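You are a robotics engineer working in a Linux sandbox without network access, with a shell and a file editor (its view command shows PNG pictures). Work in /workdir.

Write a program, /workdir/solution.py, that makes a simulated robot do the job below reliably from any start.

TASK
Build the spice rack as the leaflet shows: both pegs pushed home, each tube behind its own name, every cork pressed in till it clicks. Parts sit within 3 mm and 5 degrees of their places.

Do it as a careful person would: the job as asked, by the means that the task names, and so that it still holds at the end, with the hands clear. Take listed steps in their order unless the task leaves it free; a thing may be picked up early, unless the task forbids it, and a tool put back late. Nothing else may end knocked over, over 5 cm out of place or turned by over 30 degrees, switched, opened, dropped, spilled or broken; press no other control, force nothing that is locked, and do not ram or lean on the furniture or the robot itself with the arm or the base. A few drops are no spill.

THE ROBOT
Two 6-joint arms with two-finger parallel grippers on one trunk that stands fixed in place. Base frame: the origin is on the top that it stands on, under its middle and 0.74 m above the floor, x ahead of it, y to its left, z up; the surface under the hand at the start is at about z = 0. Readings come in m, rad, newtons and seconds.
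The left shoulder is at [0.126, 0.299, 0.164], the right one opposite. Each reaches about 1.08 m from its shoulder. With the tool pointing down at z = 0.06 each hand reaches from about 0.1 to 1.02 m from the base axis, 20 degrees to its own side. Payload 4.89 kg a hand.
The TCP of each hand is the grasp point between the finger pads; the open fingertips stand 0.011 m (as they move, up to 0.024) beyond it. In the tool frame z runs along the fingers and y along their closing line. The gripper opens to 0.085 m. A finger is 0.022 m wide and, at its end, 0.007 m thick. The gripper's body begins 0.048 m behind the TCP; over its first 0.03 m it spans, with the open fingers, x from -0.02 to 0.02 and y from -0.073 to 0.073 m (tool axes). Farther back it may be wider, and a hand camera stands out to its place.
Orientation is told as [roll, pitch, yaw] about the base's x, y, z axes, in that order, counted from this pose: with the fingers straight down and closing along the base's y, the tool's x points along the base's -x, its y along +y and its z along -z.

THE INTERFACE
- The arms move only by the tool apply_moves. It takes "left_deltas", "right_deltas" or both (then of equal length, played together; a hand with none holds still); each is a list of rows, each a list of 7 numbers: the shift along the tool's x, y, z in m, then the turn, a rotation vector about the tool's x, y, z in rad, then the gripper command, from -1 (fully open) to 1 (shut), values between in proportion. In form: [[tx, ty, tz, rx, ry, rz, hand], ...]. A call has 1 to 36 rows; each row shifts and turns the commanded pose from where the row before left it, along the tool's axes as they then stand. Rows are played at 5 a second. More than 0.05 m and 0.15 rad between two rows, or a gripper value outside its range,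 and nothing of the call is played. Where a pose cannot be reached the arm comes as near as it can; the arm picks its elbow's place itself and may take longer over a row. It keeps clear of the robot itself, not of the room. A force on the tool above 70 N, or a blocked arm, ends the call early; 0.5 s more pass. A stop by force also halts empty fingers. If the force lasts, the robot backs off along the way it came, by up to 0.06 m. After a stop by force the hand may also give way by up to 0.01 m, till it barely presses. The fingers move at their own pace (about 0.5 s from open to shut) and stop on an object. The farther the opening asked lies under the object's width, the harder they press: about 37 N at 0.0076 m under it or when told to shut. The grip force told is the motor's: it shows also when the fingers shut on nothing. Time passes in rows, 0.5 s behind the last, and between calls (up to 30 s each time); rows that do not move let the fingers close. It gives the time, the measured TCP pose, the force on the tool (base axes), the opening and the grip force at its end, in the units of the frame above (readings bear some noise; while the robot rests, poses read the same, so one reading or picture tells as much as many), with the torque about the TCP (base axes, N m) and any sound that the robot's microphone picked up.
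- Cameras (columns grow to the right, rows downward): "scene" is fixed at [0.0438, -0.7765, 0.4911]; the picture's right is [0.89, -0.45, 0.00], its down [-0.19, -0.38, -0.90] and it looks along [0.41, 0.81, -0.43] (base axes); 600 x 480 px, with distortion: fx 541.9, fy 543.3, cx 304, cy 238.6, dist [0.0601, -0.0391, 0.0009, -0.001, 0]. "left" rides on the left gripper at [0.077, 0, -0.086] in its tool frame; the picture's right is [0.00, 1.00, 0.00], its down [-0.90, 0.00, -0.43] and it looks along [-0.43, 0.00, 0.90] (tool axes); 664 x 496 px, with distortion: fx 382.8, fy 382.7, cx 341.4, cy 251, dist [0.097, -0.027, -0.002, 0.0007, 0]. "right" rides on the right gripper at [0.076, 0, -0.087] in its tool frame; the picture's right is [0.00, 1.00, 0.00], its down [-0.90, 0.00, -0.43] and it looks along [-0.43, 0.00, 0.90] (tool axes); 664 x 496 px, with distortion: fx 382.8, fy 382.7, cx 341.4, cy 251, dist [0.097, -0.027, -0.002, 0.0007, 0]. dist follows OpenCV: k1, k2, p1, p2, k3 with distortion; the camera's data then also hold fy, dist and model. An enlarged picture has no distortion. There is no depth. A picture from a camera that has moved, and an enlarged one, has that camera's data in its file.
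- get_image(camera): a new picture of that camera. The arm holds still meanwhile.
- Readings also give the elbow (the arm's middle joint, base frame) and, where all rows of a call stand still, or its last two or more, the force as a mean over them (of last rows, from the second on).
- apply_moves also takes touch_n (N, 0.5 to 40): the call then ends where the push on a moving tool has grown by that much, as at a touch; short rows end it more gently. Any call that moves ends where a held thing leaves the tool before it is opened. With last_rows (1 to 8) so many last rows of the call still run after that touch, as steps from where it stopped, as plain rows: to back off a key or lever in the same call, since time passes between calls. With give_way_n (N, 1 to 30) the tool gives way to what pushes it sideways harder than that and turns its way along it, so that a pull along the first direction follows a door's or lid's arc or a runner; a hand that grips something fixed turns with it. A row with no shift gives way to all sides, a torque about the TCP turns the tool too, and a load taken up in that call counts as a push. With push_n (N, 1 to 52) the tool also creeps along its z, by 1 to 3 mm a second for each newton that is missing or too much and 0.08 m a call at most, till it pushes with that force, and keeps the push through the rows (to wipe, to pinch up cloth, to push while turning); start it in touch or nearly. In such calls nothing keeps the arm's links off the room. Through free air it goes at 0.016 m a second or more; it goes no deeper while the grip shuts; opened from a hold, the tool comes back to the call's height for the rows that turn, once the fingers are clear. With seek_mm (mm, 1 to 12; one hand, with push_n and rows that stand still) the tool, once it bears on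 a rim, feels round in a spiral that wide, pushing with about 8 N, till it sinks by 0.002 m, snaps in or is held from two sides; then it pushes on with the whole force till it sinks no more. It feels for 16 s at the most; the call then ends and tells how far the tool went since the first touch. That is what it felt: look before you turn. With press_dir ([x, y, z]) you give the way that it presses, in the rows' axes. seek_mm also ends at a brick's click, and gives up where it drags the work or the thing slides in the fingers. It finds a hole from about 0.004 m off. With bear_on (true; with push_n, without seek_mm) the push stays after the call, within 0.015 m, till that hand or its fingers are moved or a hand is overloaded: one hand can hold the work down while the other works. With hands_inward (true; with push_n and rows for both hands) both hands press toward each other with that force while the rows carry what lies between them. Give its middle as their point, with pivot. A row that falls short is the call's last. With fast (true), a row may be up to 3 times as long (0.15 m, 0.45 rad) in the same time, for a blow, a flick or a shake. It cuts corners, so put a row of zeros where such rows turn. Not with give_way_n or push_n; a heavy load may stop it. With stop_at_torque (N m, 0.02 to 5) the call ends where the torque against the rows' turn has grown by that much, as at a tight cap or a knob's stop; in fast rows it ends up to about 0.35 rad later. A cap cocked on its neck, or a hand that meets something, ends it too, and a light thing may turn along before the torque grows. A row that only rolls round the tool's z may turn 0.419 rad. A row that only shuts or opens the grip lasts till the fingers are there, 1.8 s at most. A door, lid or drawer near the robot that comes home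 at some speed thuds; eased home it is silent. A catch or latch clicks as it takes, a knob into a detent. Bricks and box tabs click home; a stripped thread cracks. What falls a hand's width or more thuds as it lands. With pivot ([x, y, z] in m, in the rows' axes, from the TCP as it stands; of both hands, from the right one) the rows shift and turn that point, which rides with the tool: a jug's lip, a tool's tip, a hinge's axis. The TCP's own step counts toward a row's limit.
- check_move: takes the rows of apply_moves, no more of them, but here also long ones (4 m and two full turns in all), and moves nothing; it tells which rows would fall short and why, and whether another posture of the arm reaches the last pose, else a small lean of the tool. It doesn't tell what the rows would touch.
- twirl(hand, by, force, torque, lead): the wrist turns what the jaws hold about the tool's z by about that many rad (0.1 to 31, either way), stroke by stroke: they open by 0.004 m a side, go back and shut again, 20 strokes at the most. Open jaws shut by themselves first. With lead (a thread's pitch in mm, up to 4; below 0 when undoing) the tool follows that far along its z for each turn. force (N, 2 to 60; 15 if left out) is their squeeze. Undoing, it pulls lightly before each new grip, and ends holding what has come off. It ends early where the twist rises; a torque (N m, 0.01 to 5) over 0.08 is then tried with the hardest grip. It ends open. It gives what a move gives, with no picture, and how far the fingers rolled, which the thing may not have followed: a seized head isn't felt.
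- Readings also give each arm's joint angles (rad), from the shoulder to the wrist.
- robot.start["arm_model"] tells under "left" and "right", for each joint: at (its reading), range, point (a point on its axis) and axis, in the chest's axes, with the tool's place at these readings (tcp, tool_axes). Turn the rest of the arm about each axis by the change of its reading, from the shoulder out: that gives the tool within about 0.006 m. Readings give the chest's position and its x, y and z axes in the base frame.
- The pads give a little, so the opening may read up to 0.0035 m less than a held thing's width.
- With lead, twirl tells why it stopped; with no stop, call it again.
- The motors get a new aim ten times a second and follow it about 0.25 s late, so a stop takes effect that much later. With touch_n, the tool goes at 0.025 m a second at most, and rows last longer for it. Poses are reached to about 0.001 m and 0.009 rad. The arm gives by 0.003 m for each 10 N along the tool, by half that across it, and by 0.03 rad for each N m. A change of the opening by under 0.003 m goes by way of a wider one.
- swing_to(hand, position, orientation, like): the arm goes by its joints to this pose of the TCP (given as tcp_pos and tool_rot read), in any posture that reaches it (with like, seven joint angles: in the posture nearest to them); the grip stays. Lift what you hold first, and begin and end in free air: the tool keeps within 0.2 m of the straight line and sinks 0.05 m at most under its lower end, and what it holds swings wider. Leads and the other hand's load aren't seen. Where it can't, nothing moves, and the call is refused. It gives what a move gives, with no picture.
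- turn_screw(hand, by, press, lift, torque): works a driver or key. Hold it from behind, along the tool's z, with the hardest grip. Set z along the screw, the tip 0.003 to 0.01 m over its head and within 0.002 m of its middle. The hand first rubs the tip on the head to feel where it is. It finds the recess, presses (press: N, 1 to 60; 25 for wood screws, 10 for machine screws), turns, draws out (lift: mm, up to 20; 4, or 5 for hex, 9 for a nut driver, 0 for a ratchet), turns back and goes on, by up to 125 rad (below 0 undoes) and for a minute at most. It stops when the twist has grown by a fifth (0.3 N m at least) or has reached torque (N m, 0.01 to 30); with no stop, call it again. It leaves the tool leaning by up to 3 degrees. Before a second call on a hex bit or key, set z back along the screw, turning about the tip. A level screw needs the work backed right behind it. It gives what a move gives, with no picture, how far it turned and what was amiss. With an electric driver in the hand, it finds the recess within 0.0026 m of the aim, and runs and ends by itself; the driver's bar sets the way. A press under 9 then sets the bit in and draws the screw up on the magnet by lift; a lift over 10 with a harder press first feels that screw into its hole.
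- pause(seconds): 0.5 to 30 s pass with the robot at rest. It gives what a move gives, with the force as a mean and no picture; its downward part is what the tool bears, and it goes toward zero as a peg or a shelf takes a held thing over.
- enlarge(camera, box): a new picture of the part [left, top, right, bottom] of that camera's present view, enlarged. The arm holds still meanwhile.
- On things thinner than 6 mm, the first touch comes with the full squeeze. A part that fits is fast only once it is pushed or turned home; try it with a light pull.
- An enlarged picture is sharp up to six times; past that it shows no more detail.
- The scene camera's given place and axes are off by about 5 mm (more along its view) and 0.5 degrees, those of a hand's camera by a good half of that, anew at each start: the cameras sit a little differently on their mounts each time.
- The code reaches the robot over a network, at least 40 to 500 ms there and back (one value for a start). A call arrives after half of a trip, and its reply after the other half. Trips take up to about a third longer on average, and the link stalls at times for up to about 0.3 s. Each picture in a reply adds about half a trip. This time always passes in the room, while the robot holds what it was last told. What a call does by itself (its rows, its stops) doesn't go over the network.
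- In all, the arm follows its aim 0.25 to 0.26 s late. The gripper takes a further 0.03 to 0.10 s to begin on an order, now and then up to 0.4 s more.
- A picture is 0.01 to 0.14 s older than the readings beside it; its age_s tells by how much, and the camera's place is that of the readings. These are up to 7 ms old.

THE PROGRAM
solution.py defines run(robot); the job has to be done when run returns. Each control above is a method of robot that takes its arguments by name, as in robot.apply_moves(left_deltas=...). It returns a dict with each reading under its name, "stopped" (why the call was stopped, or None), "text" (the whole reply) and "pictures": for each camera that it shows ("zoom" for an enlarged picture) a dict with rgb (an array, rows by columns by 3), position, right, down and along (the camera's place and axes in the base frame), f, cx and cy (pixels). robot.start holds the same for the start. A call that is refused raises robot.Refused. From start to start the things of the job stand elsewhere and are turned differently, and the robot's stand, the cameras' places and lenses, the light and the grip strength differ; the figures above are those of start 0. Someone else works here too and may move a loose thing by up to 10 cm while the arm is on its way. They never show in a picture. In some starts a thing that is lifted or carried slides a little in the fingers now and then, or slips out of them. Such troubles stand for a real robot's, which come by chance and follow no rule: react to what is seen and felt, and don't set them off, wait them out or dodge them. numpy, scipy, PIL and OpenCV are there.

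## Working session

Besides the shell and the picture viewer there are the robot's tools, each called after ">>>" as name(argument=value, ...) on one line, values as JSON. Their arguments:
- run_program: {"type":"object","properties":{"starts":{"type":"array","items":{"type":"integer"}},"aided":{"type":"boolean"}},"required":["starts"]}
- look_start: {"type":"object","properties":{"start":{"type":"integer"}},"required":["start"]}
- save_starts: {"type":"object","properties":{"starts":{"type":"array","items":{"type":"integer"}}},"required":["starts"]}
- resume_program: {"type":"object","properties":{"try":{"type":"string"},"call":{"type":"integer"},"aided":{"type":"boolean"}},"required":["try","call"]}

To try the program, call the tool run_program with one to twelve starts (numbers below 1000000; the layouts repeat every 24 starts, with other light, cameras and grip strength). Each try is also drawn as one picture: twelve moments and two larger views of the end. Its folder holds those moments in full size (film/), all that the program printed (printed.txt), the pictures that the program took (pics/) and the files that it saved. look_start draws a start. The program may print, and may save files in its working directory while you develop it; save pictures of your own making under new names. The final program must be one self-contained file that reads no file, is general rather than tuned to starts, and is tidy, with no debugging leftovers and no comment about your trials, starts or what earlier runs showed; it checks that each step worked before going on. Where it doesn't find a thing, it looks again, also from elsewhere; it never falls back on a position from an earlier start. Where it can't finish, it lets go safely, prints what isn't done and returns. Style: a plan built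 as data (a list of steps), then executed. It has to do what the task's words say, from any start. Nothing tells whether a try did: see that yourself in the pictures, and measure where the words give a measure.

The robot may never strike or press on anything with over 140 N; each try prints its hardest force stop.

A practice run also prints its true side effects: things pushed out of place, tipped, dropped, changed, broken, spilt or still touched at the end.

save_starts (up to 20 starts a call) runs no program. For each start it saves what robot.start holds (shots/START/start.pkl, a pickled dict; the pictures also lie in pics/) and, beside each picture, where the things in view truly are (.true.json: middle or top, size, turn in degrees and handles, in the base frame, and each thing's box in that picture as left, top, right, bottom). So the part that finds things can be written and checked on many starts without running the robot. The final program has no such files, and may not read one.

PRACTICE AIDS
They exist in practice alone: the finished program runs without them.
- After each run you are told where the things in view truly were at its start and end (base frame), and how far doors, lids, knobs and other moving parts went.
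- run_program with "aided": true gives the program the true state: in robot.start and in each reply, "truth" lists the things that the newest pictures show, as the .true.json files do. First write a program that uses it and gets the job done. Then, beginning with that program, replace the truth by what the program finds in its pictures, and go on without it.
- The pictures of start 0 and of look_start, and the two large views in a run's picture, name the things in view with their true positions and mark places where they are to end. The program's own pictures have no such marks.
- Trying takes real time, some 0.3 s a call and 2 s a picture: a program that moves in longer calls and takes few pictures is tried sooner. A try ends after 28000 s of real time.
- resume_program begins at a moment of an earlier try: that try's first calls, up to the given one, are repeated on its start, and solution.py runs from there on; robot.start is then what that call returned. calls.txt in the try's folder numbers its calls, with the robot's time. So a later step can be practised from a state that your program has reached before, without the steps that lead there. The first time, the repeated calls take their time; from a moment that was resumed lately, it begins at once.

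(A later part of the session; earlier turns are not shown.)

View /workdir/dev/a.png

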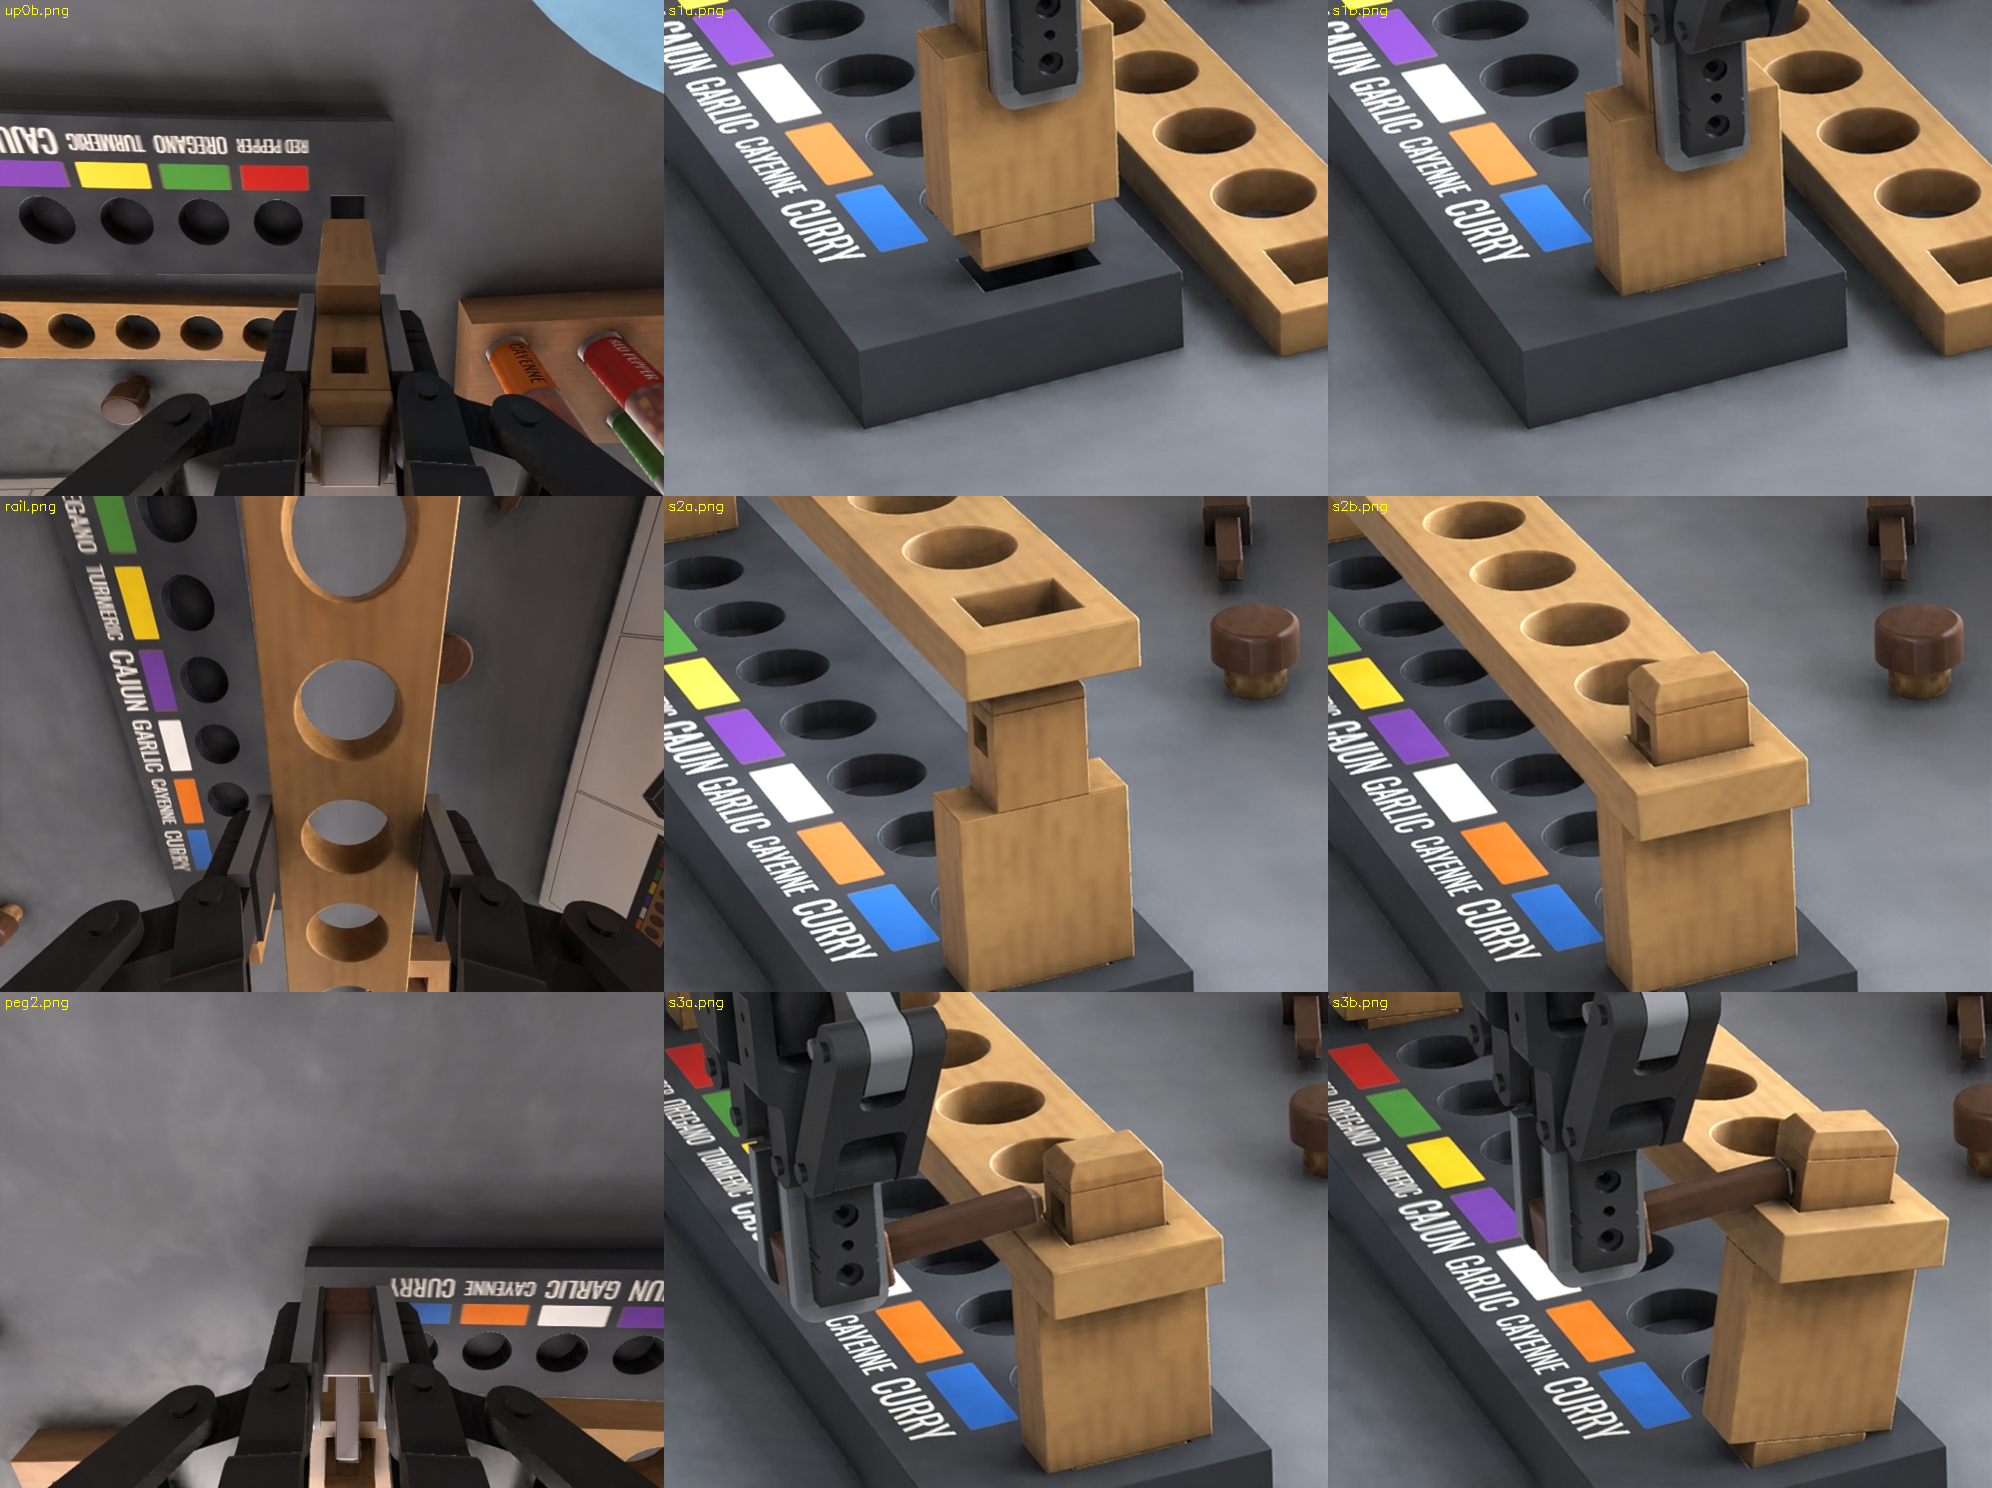

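```bash
cd /workdir; ls; ls dev runs; cat dev/lib1.py; echo ------; cat solution.py | tail -150
```

```text
dev
pics
runs
shots
solution.py
start0
dev:
a.png
b.png
cal0.npy
fitdims.py
kin.py
lib0.py
lib1.py
m0.png
m1.png
m2.png
m3.png
mont.py
views.py
vis0.py

runs:
002_start1
004_start17
005_start17
006_start17
007_start0
008_start0
009_start0
010_start0
import numpy as np, cv2, math, pickle, json, time
from scipy.spatial.transform import Rotation as Rot
R0=np.diag([-1.,1,-1])
def rpy2R(r): return Rot.from_euler('xyz',r).as_matrix()@R0
def R2rpy(R): return Rot.from_matrix(R@R0.T).as_euler('xyz')
def Rz(a): return Rot.from_euler('z',a).as_matrix()
def Ry(a): return Rot.from_euler('y',a).as_matrix()
def fk(side,q):
    s=1 if side=='right' else -1
    q1,q2,q4,q5,q6,q7=q
    u=np.array([np.cos(q1),np.sin(q1),0]);v=np.array([-np.sin(q1),np.cos(q1),0]);z=np.array([0,0,1.])
    b=np.array([0.06,-0.42,0.164])
    sh=b+.138*v; eu=sh+.425*(np.sin(q2)*u+np.cos(q2)*z); e=eu-.131*v
    w1=e+.392*(np.sin(q2+q4)*u+np.cos(q2+q4)*z); w2=w1+.127*v
    a=q2+q4-q5; w=np.cos(a)*u-np.sin(a)*z; n=-np.sin(a)*u-np.cos(a)*z
    w3=w2+.1*w; d=q6-np.pi/2
    zt=n*np.cos(d)-v*np.sin(d); x0=-w; y0=np.cross(zt,x0)
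    xt=x0*np.cos(q7)+y0*np.sin(q7); yt=np.cross(zt,xt)
    M=np.diag([1,s,1.])
    return np.array([b,sh,eu,e,w1,w2,w3,w3+.242*zt])@M, M@np.c_[xt,yt,zt]@M
def ik(side,p,R):
    M=np.diag([1,1 if side=='right' else -1,1.])
    p=M@p;R=M@R@M; zt=R[:,2]
    d=p-.242*zt-[0.06,-0.42,0.164]
    q1=np.arctan2(d[1],d[0])-np.arcsin(.134/np.hypot(d[0],d[1]))
    u=np.array([np.cos(q1),np.sin(q1),0]);v=np.array([-np.sin(q1),np.cos(q1),0]);z=np.array([0,0,1.])
    dl=np.arcsin(-zt@v); a=np.arctan2(-zt@u,-zt[2]); w=np.cos(a)*u-np.sin(a)*z
    d=d-.1*w; r=d@u;h=d[2]
    q4=np.arccos((r*r+h*h-.425**2-.392**2)/(2*.425*.392))
    q2=np.arctan2(r,h)-np.arctan2(.392*np.sin(q4),.425+.392*np.cos(q4))
    return np.array([q1,q2,q4,q2+q4-a,np.pi/2+dl,np.arctan2(R[:,0]@np.cross(zt,-w),R[:,0]@-w)])
CAMP=np.array([0.0765,0,-0.0865]); CAMA=np.array([-0.4305,0,0.9026])
class B:
    def __init__(s,robot):
        s.r=robot; s.last=robot.start; s.g={h:1-2*min(1,robot.start[h+'_finger_gap']/0.085) for h in('left','right')}
        for h in s.g:
            if robot.start[h+'_finger_force']>5: s.g[h]=1
        s.cmd={h:s.pose(h) for h in ('left','right')}; s.v=True
    def pose(s,h): return np.array(s.last[h+'_tcp_pos']), rpy2R(s.last[h+'_tool_rot'])
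    def play(s,h,poses,still=0,**k):
        p0,Ra=s.cmd[h]; rows=[]
        for p,R in poses:
            rows.append([float(v) for v in list(Ra.T@(p-p0))+list(Rot.from_matrix(Ra.T@R).as_rotvec())+[s.g[h]]]); p0,Ra=p,R
        rows+=[[0,0,0,0,0,0,s.g[h]]]*still
        s.cmd[h]=(p0,Ra)
        for i in range(0,len(rows),36):
            s.last=s.r.apply_moves(**{h+'_deltas':rows[i:i+36]},**k)
            ex=s.extra()
            if s.last['stopped'] or any('out of reach' in e for e in ex) or 'push_n' in k or 'give_way_n' in k: s.cmd[h]=s.pose(h);break
        pm,Rm=s.pose(h)
        if s.v: print(h,np.round(p0,4),'err',np.round((pm-p0)*1000,1),np.round(Rot.from_matrix(Rm@Ra.T).as_rotvec()*1000),'F',s.last[h+'_ft_force'],'M',s.last[h+'_moment'],'gap',s.last[h+'_finger_gap'],s.last[h+'_finger_force'],'t',s.last['time_s'],s.last['stopped'],ex)
        return s.last
    def extra(s):
        return [l for l in s.last['text'].split('\n') if not l.startswith(('time_s','left_','right_','chest','left joints','right joints'))]
    def line(s,h,p,R=None,step=0.04,rs=0.14,**k):
        p0,Ra=s.cmd[h]; p=np.array(p,float); R=Ra if R is None else R
        rv=Rot.from_matrix(Ra.T@R).as_rotvec()
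        n=max(1,int(np.ceil(max(np.linalg.norm(p-p0)/step,np.linalg.norm(rv)/rs))))
        return s.play(h,[(p0+(p-p0)*i/n,Ra@Rot.from_rotvec(rv*i/n).as_matrix()) for i in range(1,n+1)],**k)
    def rel(s,h,d,**k): return s.line(h,s.cmd[h][0]+np.array(d),**k)
    def joint(s,h,p,R,**k):
        qa=ik(h,*s.cmd[h]); qb=ik(h,np.array(p,float),R); n=1
        while True:
            ps=[fk(h,qa+(qb-qa)*i/n) for i in range(n+1)]
            if all(np.linalg.norm(a[0][-1]-b[0][-1])<.045 and Rot.from_matrix(a[1].T@b[1]).magnitude()<.14 for a,b in zip(ps,ps[1:])): break
            n+=1
        return s.play(h,[(a[0][-1],a[1]) for a in ps[1:]],**k)
    def via(s,h,p,R,z=0.22,**k):
        p0,Ra=s.cmd[h]; zz=max(p0[2],p[2],z)
        if zz>p0[2]+1e-3: s.line(h,[p0[0],p0[1],zz])
        s.joint(h,[p[0],p[1],zz],R)
        return s.line(h,p,R,**k)
    def grip(s,h,gap,**k):
        s.g[h]=1-2*gap/0.085
        return s.play(h,[],still=1,**k)
    def snap(s,c,name,box=None):
        r=s.r.get_image(camera=c) if box is None else s.r.enlarge(camera=c,box=box)
        pic=list(r['pictures'].values())[0]
        cv2.imwrite(name+'.png',pic['rgb'][:,:,::-1]); pickle.dump(dict(pic,last={k:v for k,v in s.last.items() if k!='pictures'}),open(name+'.pkl','wb')); return r
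def lookpose(target,dist,yaw,pitch=None):
    if pitch is None: pitch=0.445
    R=Rz(yaw)@Ry(pitch)@R0
    return np.array(target)-R@CAMA*dist-R@CAMP,R
def look(b,h,target,dist,yaw,pitch=None,zoom=None,name='x'):
    p,R=lookpose(target,dist,yaw,pitch)
    b.via(h,p,R,still=3)
    b.snap(h,name)
    if zoom:
        w,hh=332/zoom,248/zoom
        b.snap(h,name+'_z',[341-w,251-hh,341+w,251+hh])
def servo(b,h,p,R,n=5,gain=1.0,tol=0.0002,rtol=0.002):
    for i in range(n):
        pm,Rm=b.pose(h); e=p-pm; er=Rot.from_matrix(R@Rm.T).as_rotvec()
        q=np.delete(b.last[h+'_joint angles'],2)
        print('   servo',np.round(e*1000,1),np.round(er*1000),'qcmd-q',np.round((ik(h,*b.cmd[h])-ik(h,pm,Rm))*1000,1))
        if np.linalg.norm(e)<tol and np.linalg.norm(er)<rtol: break
        v=b.v;b.v=False
        b.play(h,[(b.cmd[h][0]+gain*e,Rot.from_rotvec(gain*er).as_matrix()@b.cmd[h][1])],still=1); b.v=v
def aim(b,h,p,R,tol=0.0005,n=4):
    p=np.array(p,float)
    for i in range(n):
        e=p-b.pose(h)[0]
        if np.linalg.norm(e)<tol: break
        v=b.v;b.v=False
        b.play(h,[(b.cmd[h][0]+0.7*e,b.cmd[h][1])]); b.v=v
    print('   aimed',np.round((b.pose(h)[0]-p)*1000,1),i)
d=np.radians
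def TR(y): return Rz(d(y))@R0
PC=np.array([.2903,.1015,0]); PR=Rz(d(-89.0))
def PL(x,y,z): return PC+PR@np.array([x,y,z])/1000
def side(b,name,P,w=50):
    pic=b.r.start['pictures']['scene']; dd=np.array(P)-pic['position']; z=dd@pic['along']
    u=pic['cx']+pic['f']*(dd@pic['right'])/z; v=pic['cy']+pic['f']*(dd@pic['down'])/z
    b.snap('scene',name,[u-w,v-w*.8,u+w,v+w*.8])
------
def Rz(a): return Rot.from_euler('z',a).as_matrix()
def Ry(a): return Rot.from_euler('y',a).as_matrix()
def fk(side,q):
    s=1 if side=='right' else -1
    q1,q2,q4,q5,q6,q7=q
    u=np.array([np.cos(q1),np.sin(q1),0]);v=np.array([-np.sin(q1),np.cos(q1),0]);z=np.array([0,0,1.])
    b=np.array([0.06,-0.42,0.164])
    sh=b+.138*v; eu=sh+.425*(np.sin(q2)*u+np.cos(q2)*z); e=eu-.131*v
    w1=e+.392*(np.sin(q2+q4)*u+np.cos(q2+q4)*z); w2=w1+.127*v
    a=q2+q4-q5; w=np.cos(a)*u-np.sin(a)*z; n=-np.sin(a)*u-np.cos(a)*z
    w3=w2+.1*w; d=q6-np.pi/2
    zt=n*np.cos(d)-v*np.sin(d); x0=-w; y0=np.cross(zt,x0)
    xt=x0*np.cos(q7)+y0*np.sin(q7); yt=np.cross(zt,xt)
    M=np.diag([1,s,1.])
    return np.array([b,sh,eu,e,w1,w2,w3,w3+.242*zt])@M, M@np.c_[xt,yt,zt]@M
def ik(side,p,R):
    M=np.diag([1,1 if side=='right' else -1,1.])
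    p=M@p;R=M@R@M; zt=R[:,2]
    d=p-.242*zt-[0.06,-0.42,0.164]
    q1=np.arctan2(d[1],d[0])-np.arcsin(.134/np.hypot(d[0],d[1]))
    u=np.array([np.cos(q1),np.sin(q1),0]);v=np.array([-np.sin(q1),np.cos(q1),0]);z=np.array([0,0,1.])
    dl=np.arcsin(-zt@v); a=np.arctan2(-zt@u,-zt[2]); w=np.cos(a)*u-np.sin(a)*z
    d=d-.1*w; r=d@u;h=d[2]
    q4=np.arccos((r*r+h*h-.425**2-.392**2)/(2*.425*.392))
    q2=np.arctan2(r,h)-np.arctan2(.392*np.sin(q4),.425+.392*np.cos(q4))
    return np.array([q1,q2,q4,q2+q4-a,np.pi/2+dl,np.arctan2(R[:,0]@np.cross(zt,-w),R[:,0]@-w)])
CAMP=np.array([0.0765,0,-0.0865]); CAMA=np.array([-0.4305,0,0.9026])
class B:
    def __init__(s,robot):
        s.r=robot; s.last=robot.start; s.g={h:1-2*min(1,robot.start[h+'_finger_gap']/0.085) for h in('left','right')}
        for h in s.g:
            if robot.start[h+'_finger_force']>5: s.g[h]=1
        s.cmd={h:s.pose(h) for h in ('left','right')}; s.v=True
    def pose(s,h): return np.array(s.last[h+'_tcp_pos']), rpy2R(s.last[h+'_tool_rot'])
    def play(s,h,poses,still=0,**k):
        p0,Ra=s.cmd[h]; rows=[]
        for p,R in poses:
            rows.append([float(v) for v in list(Ra.T@(p-p0))+list(Rot.from_matrix(Ra.T@R).as_rotvec())+[s.g[h]]]); p0,Ra=p,R
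        rows+=[[0,0,0,0,0,0,s.g[h]]]*still
        s.cmd[h]=(p0,Ra)
        for i in range(0,len(rows),36):
            s.last=s.r.apply_moves(**{h+'_deltas':rows[i:i+36]},**k)
            ex=s.extra()
            if s.last['stopped'] or any('out of reach' in e for e in ex) or 'push_n' in k or 'give_way_n' in k: s.cmd[h]=s.pose(h);break
        pm,Rm=s.pose(h)
        if s.v: print(h,np.round(p0,4),'err',np.round((pm-p0)*1000,1),np.round(Rot.from_matrix(Rm@Ra.T).as_rotvec()*1000),'F',s.last[h+'_ft_force'],'M',s.last[h+'_moment'],'gap',s.last[h+'_finger_gap'],s.last[h+'_finger_force'],'t',s.last['time_s'],s.last['stopped'],ex)
        return s.last
    def extra(s):
        return [l for l in s.last['text'].split('\n') if not l.startswith(('time_s','left_','right_','chest','left joints','right joints'))]
    def line(s,h,p,R=None,step=0.04,rs=0.14,**k):
        p0,Ra=s.cmd[h]; p=np.array(p,float); R=Ra if R is None else R
        rv=Rot.from_matrix(Ra.T@R).as_rotvec()
        n=max(1,int(np.ceil(max(np.linalg.norm(p-p0)/step,np.linalg.norm(rv)/rs))))
        return s.play(h,[(p0+(p-p0)*i/n,Ra@Rot.from_rotvec(rv*i/n).as_matrix()) for i in range(1,n+1)],**k)
    def rel(s,h,d,**k): return s.line(h,s.cmd[h][0]+np.array(d),**k)
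    def joint(s,h,p,R,**k):
        qa=ik(h,*s.cmd[h]); qb=ik(h,np.array(p,float),R); n=1
        while True:
            ps=[fk(h,qa+(qb-qa)*i/n) for i in range(n+1)]
            if all(np.linalg.norm(a[0][-1]-b[0][-1])<.045 and Rot.from_matrix(a[1].T@b[1]).magnitude()<.14 for a,b in zip(ps,ps[1:])): break
            n+=1
        return s.play(h,[(a[0][-1],a[1]) for a in ps[1:]],**k)
    def via(s,h,p,R,z=0.22,**k):
        p0,Ra=s.cmd[h]; zz=max(p0[2],p[2],z)
        if zz>p0[2]+1e-3: s.line(h,[p0[0],p0[1],zz])
        s.joint(h,[p[0],p[1],zz],R)
        return s.line(h,p,R,**k)
    def grip(s,h,gap,**k):
        s.g[h]=1-2*gap/0.085
        return s.play(h,[],still=1,**k)
    def snap(s,c,name,box=None):
        r=s.r.get_image(camera=c) if box is None else s.r.enlarge(camera=c,box=box)
        pic=list(r['pictures'].values())[0]
        cv2.imwrite(name+'.png',pic['rgb'][:,:,::-1]); pickle.dump(dict(pic,last={k:v for k,v in s.last.items() if k!='pictures'}),open(name+'.pkl','wb')); return r
def lookpose(target,dist,yaw,pitch=None):
    if pitch is None: pitch=0.445
    R=Rz(yaw)@Ry(pitch)@R0
    return np.array(target)-R@CAMA*dist-R@CAMP,R
def look(b,h,target,dist,yaw,pitch=None,zoom=None,name='x'):
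    p,R=lookpose(target,dist,yaw,pitch)
    b.via(h,p,R,still=3)
    b.snap(h,name)
    if zoom:
        w,hh=332/zoom,248/zoom
        b.snap(h,name+'_z',[341-w,251-hh,341+w,251+hh])
def servo(b,h,p,R,n=5,gain=1.0,tol=0.0002,rtol=0.002):
    for i in range(n):
        pm,Rm=b.pose(h); e=p-pm; er=Rot.from_matrix(R@Rm.T).as_rotvec()
        q=np.delete(b.last[h+'_joint angles'],2)
        print('   servo',np.round(e*1000,1),np.round(er*1000),'qcmd-q',np.round((ik(h,*b.cmd[h])-ik(h,pm,Rm))*1000,1))
        if np.linalg.norm(e)<tol and np.linalg.norm(er)<rtol: break
        v=b.v;b.v=False
        b.play(h,[(b.cmd[h][0]+gain*e,Rot.from_rotvec(gain*er).as_matrix()@b.cmd[h][1])],still=1); b.v=v
def aim(b,h,p,R,tol=0.0005,n=4):
    p=np.array(p,float)
    for i in range(n):
        e=p-b.pose(h)[0]
        if np.linalg.norm(e)<tol: break
        v=b.v;b.v=False
        b.play(h,[(b.cmd[h][0]+0.7*e,b.cmd[h][1])]); b.v=v
    print('   aimed',np.round((b.pose(h)[0]-p)*1000,1),i)
d=np.radians
def TR(y): return Rz(d(y))@R0
PC=np.array([.2903,.1015,0]); PR=Rz(d(-89.0))
def PL(x,y,z): return PC+PR@np.array([x,y,z])/1000
def side(b,name,P,w=50):
    pic=b.r.start['pictures']['scene']; dd=np.array(P)-pic['position']; z=dd@pic['along']
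    u=pic['cx']+pic['f']*(dd@pic['right'])/z; v=pic['cy']+pic['f']*(dd@pic['down'])/z
    b.snap('scene',name,[u-w,v-w*.8,u+w,v+w*.8])
def run(robot):
    b=B(robot); h='right'
    b.via('left',[0.35,0.5,0.35],R0)
    for k,(x,y,yaw,mx) in enumerate(((.3178,-.2034,14.5,-158),(.305,-.389,61,158))):
        b.grip(h,0.04)
        R=TR(yaw)
        b.via(h,[x,y,0.135],R); aim(b,h,[x,y,0.135],R)
        b.line(h,[x,y,0.075]); aim(b,h,[x,y,0.075],R)
        zg=b.pose(h)[0][2]
        b.grip(h,0)
        b.rel(h,[0,0,0.16],still=3); b.snap(h,f'up{k}')
        R=TR(1); p=PL(mx,10.5,zg*1000+24+5)
        b.via(h,p,R); aim(b,h,p,R); b.snap(h,f'up{k}b'); side(b,f's{k}a',PL(mx,10,40))
        b.rel(h,[0,0,-0.021],step=0.002,touch_n=8)
        print('depth',(b.pose(h)[0][2]-zg)*1000)
        b.play(h,[],still=5,push_n=20)
        print('depth',(b.pose(h)[0][2]-zg)*1000)
        side(b,f's{k}b',PL(mx,10,40))
        b.rel(h,[0,0,0.004],step=0.001,still=2)
        b.rel(h,[0,0,0.003],step=0.001,still=2)
        b.play(h,[],still=10,push_n=20)
        b.grip(h,0.04); b.rel(h,[0,0,0.1])
    b.grip(h,0.065)
    R=TR(-90.9); p=np.array([.3805,.0858,0.0235])
    b.via(h,p+[0,0,0.03],R); aim(b,h,p+[0,0,.03],R); b.line(h,p); aim(b,h,p,R); zg=b.pose(h)[0][2]
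    b.grip(h,0); b.rel(h,[0,0,0.13],still=3); b.snap(h,'rail')
    R=TR(-89); p=PL(0,10.5,zg*1000+111+4)
    b.line(h,p+[0,0,0.015],R); b.line(h,p); aim(b,h,p,R); side(b,'s2a',PL(158,10,100))
    b.rel(h,[0,0,-0.042],step=0.002,touch_n=8); print('depth',(b.pose(h)[0][2]-zg)*1000)
    b.play(h,[],still=5,push_n=20); print('depth',(b.pose(h)[0][2]-zg)*1000)
    b.grip(h,0.06); b.rel(h,[0,0,0.1]); side(b,'s2b',PL(158,10,100))
    b.grip(h,0.035)
    a=d(-106.5); ax=np.array([-np.sin(a),np.cos(a),0]); p=np.array([.4589,-.0601,0.026])-ax*0.023
    R=TR(-106.5+90)
    b.via(h,p+[0,0,0.03],R); aim(b,h,p+[0,0,.03],R); b.line(h,p); aim(b,h,p,R); zg=b.pose(h)[0][2]
    b.grip(h,0); b.rel(h,[0,0,0.13],still=3); b.snap(h,'peg')
    R=TR(1); p=PL(158,10.5-12-55-4,zg*1000-8+94.5)
    b.via(h,p,R); aim(b,h,p,R); b.snap(h,'peg2'); side(b,'s3a',PL(158,-10,100))
    for k in range(9):
        b.rel(h,PR@[0,0.004,0],step=0.002,still=2,touch_n=8)
    side(b,'s3b',PL(158,-10,100)); b.snap(h,'peg3')
```

```bash
cd /workdir; cat dev/vis0.py; echo -----; cat dev/fitdims.py; echo ----; cat dev/mont.py; cat shots/0/pics/000_scene.true.json | head -80
```

```text
import numpy as np, cv2, pickle
from scipy.spatial.transform import Rotation as Rot
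from scipy.optimize import least_squares
from scipy.ndimage import map_coordinates, gaussian_filter1d
def project(pic,P,cal=None):
    Rc=np.array([pic['right'],pic['down'],pic['along']])
    d=(np.atleast_2d(P)-pic['position'])@Rc.T
    fs=1;
    if cal is not None:
        d=(d-cal[:3])@Rot.from_rotvec(cal[3:6]).as_matrix()
        if len(cal)>6: fs=1+cal[6]
    x=d[:,0]/d[:,2]*fs;y=d[:,1]/d[:,2]*fs
    if 'dist' in pic:
        k1,k2,p1,p2,k3=pic['dist'];r2=x*x+y*y
        f=1+k1*r2+k2*r2*r2+k3*r2**3
        x,y=x*f+2*p1*x*y+p2*(r2+2*x*x),y*f+p1*(r2+2*y*y)+2*p2*x*y
    return np.c_[pic['f']*x+pic['cx'],pic.get('fy',pic['f'])*y+pic['cy']]
def back(pic,uv,z=None,plane=None,cal=None):
    uv=np.atleast_2d(uv).astype(float)
    K=np.array([[pic['f'],0,pic['cx']],[0,pic.get('fy',pic['f']),pic['cy']],[0,0,1]])
    n=cv2.undistortPoints(uv[:,None],K,np.array(pic.get('dist',np.zeros(5))))[:,0]
    Rc=np.array([pic['right'],pic['down'],pic['along']]); d=np.c_[n,np.ones(len(n))]; C=np.array(pic['position'])
    if cal is not None: d=d@Rot.from_rotvec(cal[3:6]).as_matrix().T; C=C+cal[:3]@Rc
    d=d@Rc
    nn,o=(np.array([0,0,1.]),z) if plane is None else plane
    return C+d*((o-C@nn)/(d@nn))[:,None]
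def ortho(pic,c,ex,ey,hx,hy,res,cal=None):
    xs=np.arange(-hx,hx,res);ys=np.arange(-hy,hy,res); X,Y=np.meshgrid(xs,ys)
    P=np.array(c)+X.reshape(-1,1)*ex+Y.reshape(-1,1)*ey
    uv=project(pic,P,cal).astype(np.float32)
    return cv2.remap(pic['rgb'],uv[:,0].reshape(X.shape),uv[:,1].reshape(X.shape),cv2.INTER_CUBIC)
def load(f): return pickle.load(open(f+'.pkl','rb'))
-----
exec(open('/workdir/dev/vis0.py').read())
import os; os.chdir('/workdir/runs/007_start0')
np.set_printoptions(suppress=True,precision=2,linewidth=150)
D=dict(pl=180,pw=42.5,ph=24,py=10.5,pitch=40,mx=159,mh=9.5,mw=15.6,pr=13.5,cy=-14.6,cw=17.2,ch=6.5,
 rl=180,rw=22,rh=14,rmh=9.9,rmw=12.9,rr=13.9,rmx=159,rpitch=40,
 ux=9,ub=22,ut=12,ul=15,z1=14,z2=66,z3=97.3,z4=101,cx=6.7,cyy=9.7,h=4.6,hz=85,
 gh=8,g0=-32,g1=-8,gs=4,g2=29,g3=32,gt=2,gz=8,
 kr=13.2,k1=12,k2=25,kp=9.7,k0=3,kb=8)
def seg(a,b,A,B,n=12):
    t=np.linspace(.12,.88,n)[:,None];a=np.array(a,float);b=np.array(b,float)
    return np.c_[a+(b-a)*t,np.tile((b-a)/np.linalg.norm(b-a),(n,1)),np.tile(A,(n,1)),np.tile(B,(n,1))]
Z=[0,0,1]
def rect(cx,cy,hx,hy,z,n=8,side=False,A=Z):
    c=[(cx-hx,cy-hy,z),(cx+hx,cy-hy,z),(cx+hx,cy+hy,z),(cx-hx,cy+hy,z)];N=[(0,-1,0),(1,0,0),(0,1,0),(-1,0,0)]
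    return np.vstack([seg(c[i],c[(i+1)%4],A,N[i] if side else A,n) for i in range(4)])
def ring(cx,cy,r,z,n=24,A=Z,side=False):
    a=np.arange(n)*2*np.pi/n;o=np.c_[np.cos(a),np.sin(a),0*a]
    return np.c_[o*r+[cx,cy,z],-np.sin(a),np.cos(a),0*a,np.tile(A,(n,1)),o if side else np.tile(A,(n,1))]
def verts(hx,hy,z0,z1): return np.vstack([seg((a*hx,b*hy,z0),(a*hx,b*hy,z1),(a,0,0),(0,b,0)) for a in(1,-1) for b in (1,-1)])
def plinth(d):
    e=[rect(0,0,d['pl'],d['pw'],d['ph'],40,True)]
    for i in range(-3,4): e+=[rect(i*d['pitch'],d['cy'],d['cw'],d['ch'],d['ph']),ring(i*d['pitch'],d['py'],d['pr'],d['ph'])]
    for s in(-1,1): e+=[rect(s*d['mx'],d['py'],d['mh'],d['mw'],d['ph'])]
    return np.vstack(e)
def rail(d):
    e=[rect(0,0,d['rl'],d['rw'],d['rh'],40,True),rect(0,0,d['rl'],d['rw'],0,40,True,[0,0,-1])]
    for i in range(-3,4): e+=[ring(i*d['rpitch'],0,d['rr'],d['rh'])]
    for s in(-1,1): e+=[rect(s*d['rmx'],0,d['rmh'],d['rmw'],d['rh'])]
    return np.vstack(e)
def upright(d):
    e=[rect(0,0,d['ux'],d['ub'],d['z2'],12,True),rect(0,0,d['ux'],d['ub'],d['z1'],12,True,[0,0,-1]),verts(d['ux'],d['ub'],d['z1'],d['z2']),verts(d['ux'],d['ut'],d['z2'],d['z3']),verts(d['ux'],d['ul'],3,d['z1']),
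      rect(0,0,d['ux'],d['ut'],d['z3'],12,True),rect(0,0,d['cx'],d['cyy'],d['z4'],12,True)]
    for s in(1,-1):
        r=rect(0,d['hz'],d['h'],d['h'],s*d['ut'],8,A=[0,0,s]); e.append(r[:,[0,2,1,3,5,4,6,8,7,9,11,10]])
    return np.vstack(e)
def peg(d):
    e=[verts(d['gh'],d['gh'],d['g0'],d['g1']),verts(d['gs'],d['gs'],d['g1']+4,d['g2']),rect(0,0,d['gh'],d['gh'],d['g0'],8,True,[0,0,-1]),rect(0,0,d['gh'],d['gh'],d['g1'],8,True),rect(0,0,d['gs'],d['gs'],d['g2'],6,True),rect(0,0,d['gt'],d['gt'],d['g3'],4,True)]
    e=np.vstack(e)[:,[0,2,1,3,5,4,6,8,7,9,11,10]]; e[:,2]+=d['gz']; return e
OBJ=[(plinth,[290,102,-89],['plinthE_z','plinthS_z','plinthM_z','both','plinthE','plinthS','plinthM','railS','railE','upA']),
(rail,[380,86,-91],['railE_z','railS_z','both','railS','upA','plinthS','plinthM']),
(upright,[318,-203,105],['upA_z','upB_z','upT_z']),
(peg,[459,-60,-107],['pegT_z','pegS_z'])]
keys=list(D)
pics={n:load(n) for o in OBJ for n in o[2]}
def world(e,pose):
    R=Rot.from_euler('z',pose[2],degrees=True).as_matrix()
    return (e[:,:3]@R.T+[pose[0],pose[1],0])/1000,e[:,3:6]@R.T,e[:,6:9]@R.T,e[:,9:]@R.T
def unpack(x): return x[:7]*[1e-3,1e-3,1e-3,1e-3,1e-3,1e-3,1e-3],x[7:19].reshape(4,3),dict(zip(keys,x[19:]))
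x=np.r_[np.zeros(7),np.ravel([o[1] for o in OBJ]),[D[k] for k in keys]].astype(float); x0=x.copy()
sig=np.r_[[3]*3,[5]*3,3,[3]*12,[0.7]*len(keys)]
for k in('ph','rh','pw'): sig[19+keys.index(k)]=.02
def measure(x,rng):
    cal,poses,d=unpack(x); M=[]
    for oi,(f,_,names) in enumerate(OBJ):
        P,T,A,B=world(f(d),poses[oi])
        for n in names:
            p=pics[n]; V=p['position']-P; uv=project(p,P,cal); t=project(p,P+T*1e-4,cal)-uv; t/=np.linalg.norm(t,axis=1)[:,None]; nn=t[:,::-1]*[1,-1]
            sc=p['f']/np.linalg.norm(V,axis=1).mean()/1000
            ok=(((A*V).sum(1)>0)|((B*V).sum(1)>0))&(uv>8).all(1)&(uv<[655,487]).all(1)&(-V@p['along']>0)
            if 'dist' in p: ok&=(uv[:,1]<310)|(abs(uv[:,0]-345)<120)
            ok=np.where(ok)[0]
            R=max(2,rng*sc); s=np.arange(-R-2,R+2.01,.25)
            g=uv[ok,None,None]+nn[ok,None,None]*s[None,:,None,None]+t[ok,None,None]*np.array([-2,-1,0,1,2])[None,None,:,None]
            im=p['rgb'].astype(float)
            pr=np.stack([map_coordinates(im[...,c],[g[...,1],g[...,0]],order=1,mode='nearest').mean(2) for c in range(3)],-1)
            gr=np.linalg.norm(gaussian_filter1d(pr,3,axis=1,order=1),axis=2)*4
            pk=np.zeros_like(gr,bool); pk[:,1:-1]=(gr[:,1:-1]>gr[:,2:])&(gr[:,1:-1]>=gr[:,:-2])
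            j=np.argmax(np.sqrt(gr)*pk*np.exp(-.5*(s/R*1.3)**2),1); st=gr[np.arange(len(j)),j]; k=st>3
            M.append((oi,n,ok[k],(uv[ok]+nn[ok]*s[j][:,None])[k],nn[ok][k],sc,np.minimum(st[k]/15,1)))
    return M
def res(x,M,prior=True):
    cal,poses,d=unpack(x); W=[world(o[0](d),poses[i])[0] for i,o in enumerate(OBJ)]
    r=[((project(pics[n],W[oi][idx],cal)-q)*nn).sum(1)/sc/0.15*w for oi,n,idx,q,nn,sc,w in M]
    return np.concatenate(r+[(x-x0)/sig]) if prior else r
x[:3]=[0,0,0]
for it,rng in enumerate([4,4,3,2,1.5,1,.7,.7]):
    M=measure(x,rng)
    fr=np.arange(len(x)) if it>=4 else np.arange(19)
    def f(y):
        z=x.copy();z[fr]=y;return res(z,M)
    s=least_squares(f,x[fr],loss='cauchy',f_scale=rng*2,max_nfev=8); x[fr]=s.x
    print(rng,x[:7])
print(x[7:19].reshape(4,3)); print({k:round(float(v),2) for k,v in zip(keys,x[19:])})
for m,r in zip(M,res(x,M,False)): print(m[0],m[1],len(r),round(np.median(abs(r))*.15,3),end='; ')
cal,poses,d=unpack(x); ims=[]
for n in ['upA_z','upB_z','upT_z','pegS_z','pegT_z','railE_z','plinthE_z','plinthS_z','both']:
    im=pics[n]['rgb'][:,:,::-1].copy()
    for oi,n2,idx,q,nn,sc,w in M:
        if n2==n:
            for u in project(pics[n],world(OBJ[oi][0](d),poses[oi])[0][idx],cal): cv2.circle(im,(int(u[0]*16),int(u[1]*16)),16,(0,255,0),-1,cv2.LINE_AA,4)
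    ims.append(im)
import sys; sys.path.insert(0,'/workdir/dev'); from mont import mont; mont(ims)
np.save('/workdir/dev/cal0.npy',cal)
----
import cv2,numpy as np,sys
def mont(files,cols=3,size=(664,496),out='/workdir/dev/a.png'):
    i=[]
    for f in files:
        im=cv2.imread(f) if isinstance(f,str) else f
        im=cv2.resize(im,size,interpolation=cv2.INTER_AREA if im.shape[1]>size[0] else cv2.INTER_CUBIC)
        if isinstance(f,str): cv2.putText(im,f[-28:],(4,14),0,0.45,(0,255,255),1)
        i.append(im)
    while len(i)%cols: i.append(np.zeros_like(i[0]))
    cv2.imwrite(out,np.vstack([np.hstack(i[k:k+cols]) for k in range(0,len(i),cols)]))
if __name__=='__main__':
    mont(sys.argv[3:],int(sys.argv[2]),out='/workdir/dev/'+sys.argv[1]+'.png')
{"time_s": 0.0, "things": [{"name": "slate plinth", "centre": [0.29, 0.102, 0.012], "size": [0.36, 0.085, 0.024], "yaw": -89.0, "tilt": 0, "foot_top_z": [0.0, 0.024], "box": [167, 215, 276, 318]}, {"name": "oak upright", "centre": [0.318, -0.203, 0.051], "size": [0.018, 0.044, 0.101], "yaw": 105.0, "tilt": 0, "foot_top_z": [0.0, 0.101], "box": [282, 287, 314, 357]}, {"name": "walnut peg", "centre": [0.472, 0.208, 0.008], "size": [0.016, 0.064, 0.016], "yaw": 157.0, "tilt": 0, "foot_top_z": [0.0, 0.016], "box": [277, 214, 284, 230]}, {"name": "oak upright", "centre": [0.305, -0.389, 0.051], "size": [0.018, 0.044, 0.101], "yaw": -29.0, "tilt": 0, "foot_top_z": [0.0, 0.101], "box": [350, 367, 371, 452]}, {"name": "walnut peg", "centre": [0.459, -0.06, 0.008], "size": [0.016, 0.064, 0.016], "yaw": -107.0, "tilt": 0, "foot_top_z": [0.0, 0.016], "box": [317, 274, 353, 287]}, {"name": "oak rail", "centre": [0.38, 0.086, 0.007], "size": [0.36, 0.044, 0.014], "yaw": -91.0, "tilt": 0, "foot_top_z": [0.0, 0.014], "box": [223, 216,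 314, 303]}, {"name": "red pepper tube", "centre": [0.376, 0.415, 0.073], "size": [0.025, 0.024, 0.13], "yaw": -84.0, "tilt": 0, "foot_top_z": [0.008, 0.138], "box": [200, 145, 212, 193]}, {"name": "oregano tube", "centre": [0.431, 0.447, 0.073], "size": [0.025, 0.024, 0.13], "yaw": -84.0, "tilt": 0, "foot_top_z": [0.008, 0.138], "box": [218, 140, 230, 185]}, {"name": "turmeric tube", "centre": [0.371, 0.469, 0.073], "size": [0.025, 0.024, 0.13], "yaw": -84.0, "tilt": 0, "foot_top_z": [0.008, 0.138], "box": [191, 140, 203, 186]}, {"name": "cajun tube", "centre": [0.426, 0.501, 0.073], "size": [0.025, 0.024, 0.13], "yaw": -84.0, "tilt": 0, "foot_top_z": [0.008, 0.138], "box": [209, 134, 220, 160]}, {"name": "garlic tube", "centre": [0.365, 0.522, 0.073], "size": [0.025, 0.024, 0.13], "yaw": -84.0, "tilt": 0, "foot_top_z": [0.008, 0.138], "box": [183, 134, 194, 180]}, {"name": "cayenne tube", "centre": [0.381, 0.361, 0.073], "size": [0.025, 0.024, 0.13], "yaw": -84.0, "tilt": 0, "foot_top_z": [0.008, 0.138], "box": [209, 151, 223, 200]}, {"name": "curry tube", "centre": [0.436, 0.394, 0.073], "size": [0.025, 0.024, 0.13], "yaw": -84.0, "tilt": 0, "foot_top_z": [0.008, 0.138], "box": [228, 145, 241, 192]}, {"name": "cork stopper", "centre": [0.438, 0.11, 0.013], "size": [0.027, 0.026, 0.025], "yaw": 73.0, "tilt": 0, "foot_top_z": [0.0, 0.025], "box": [278, 234, 291, 249]}, {"name": "cork stopper", "centre": [0.531, -0.232, 0.013], "size": [0.027, 0.026, 0.025], "yaw": 41.0, "tilt": 0, "foot_top_z": [0.0, 0.025], "box": [421, 305, 440, 326]}, {"name": "cork stopper", "centre": [0.31, -0.273, 0.013], "size": [0.027, 0.026, 0.025], "yaw": -142.0, "tilt": 0, "foot_top_z": [0.0, 0.025], "box": [306, 360, 326, 385]}]}
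```

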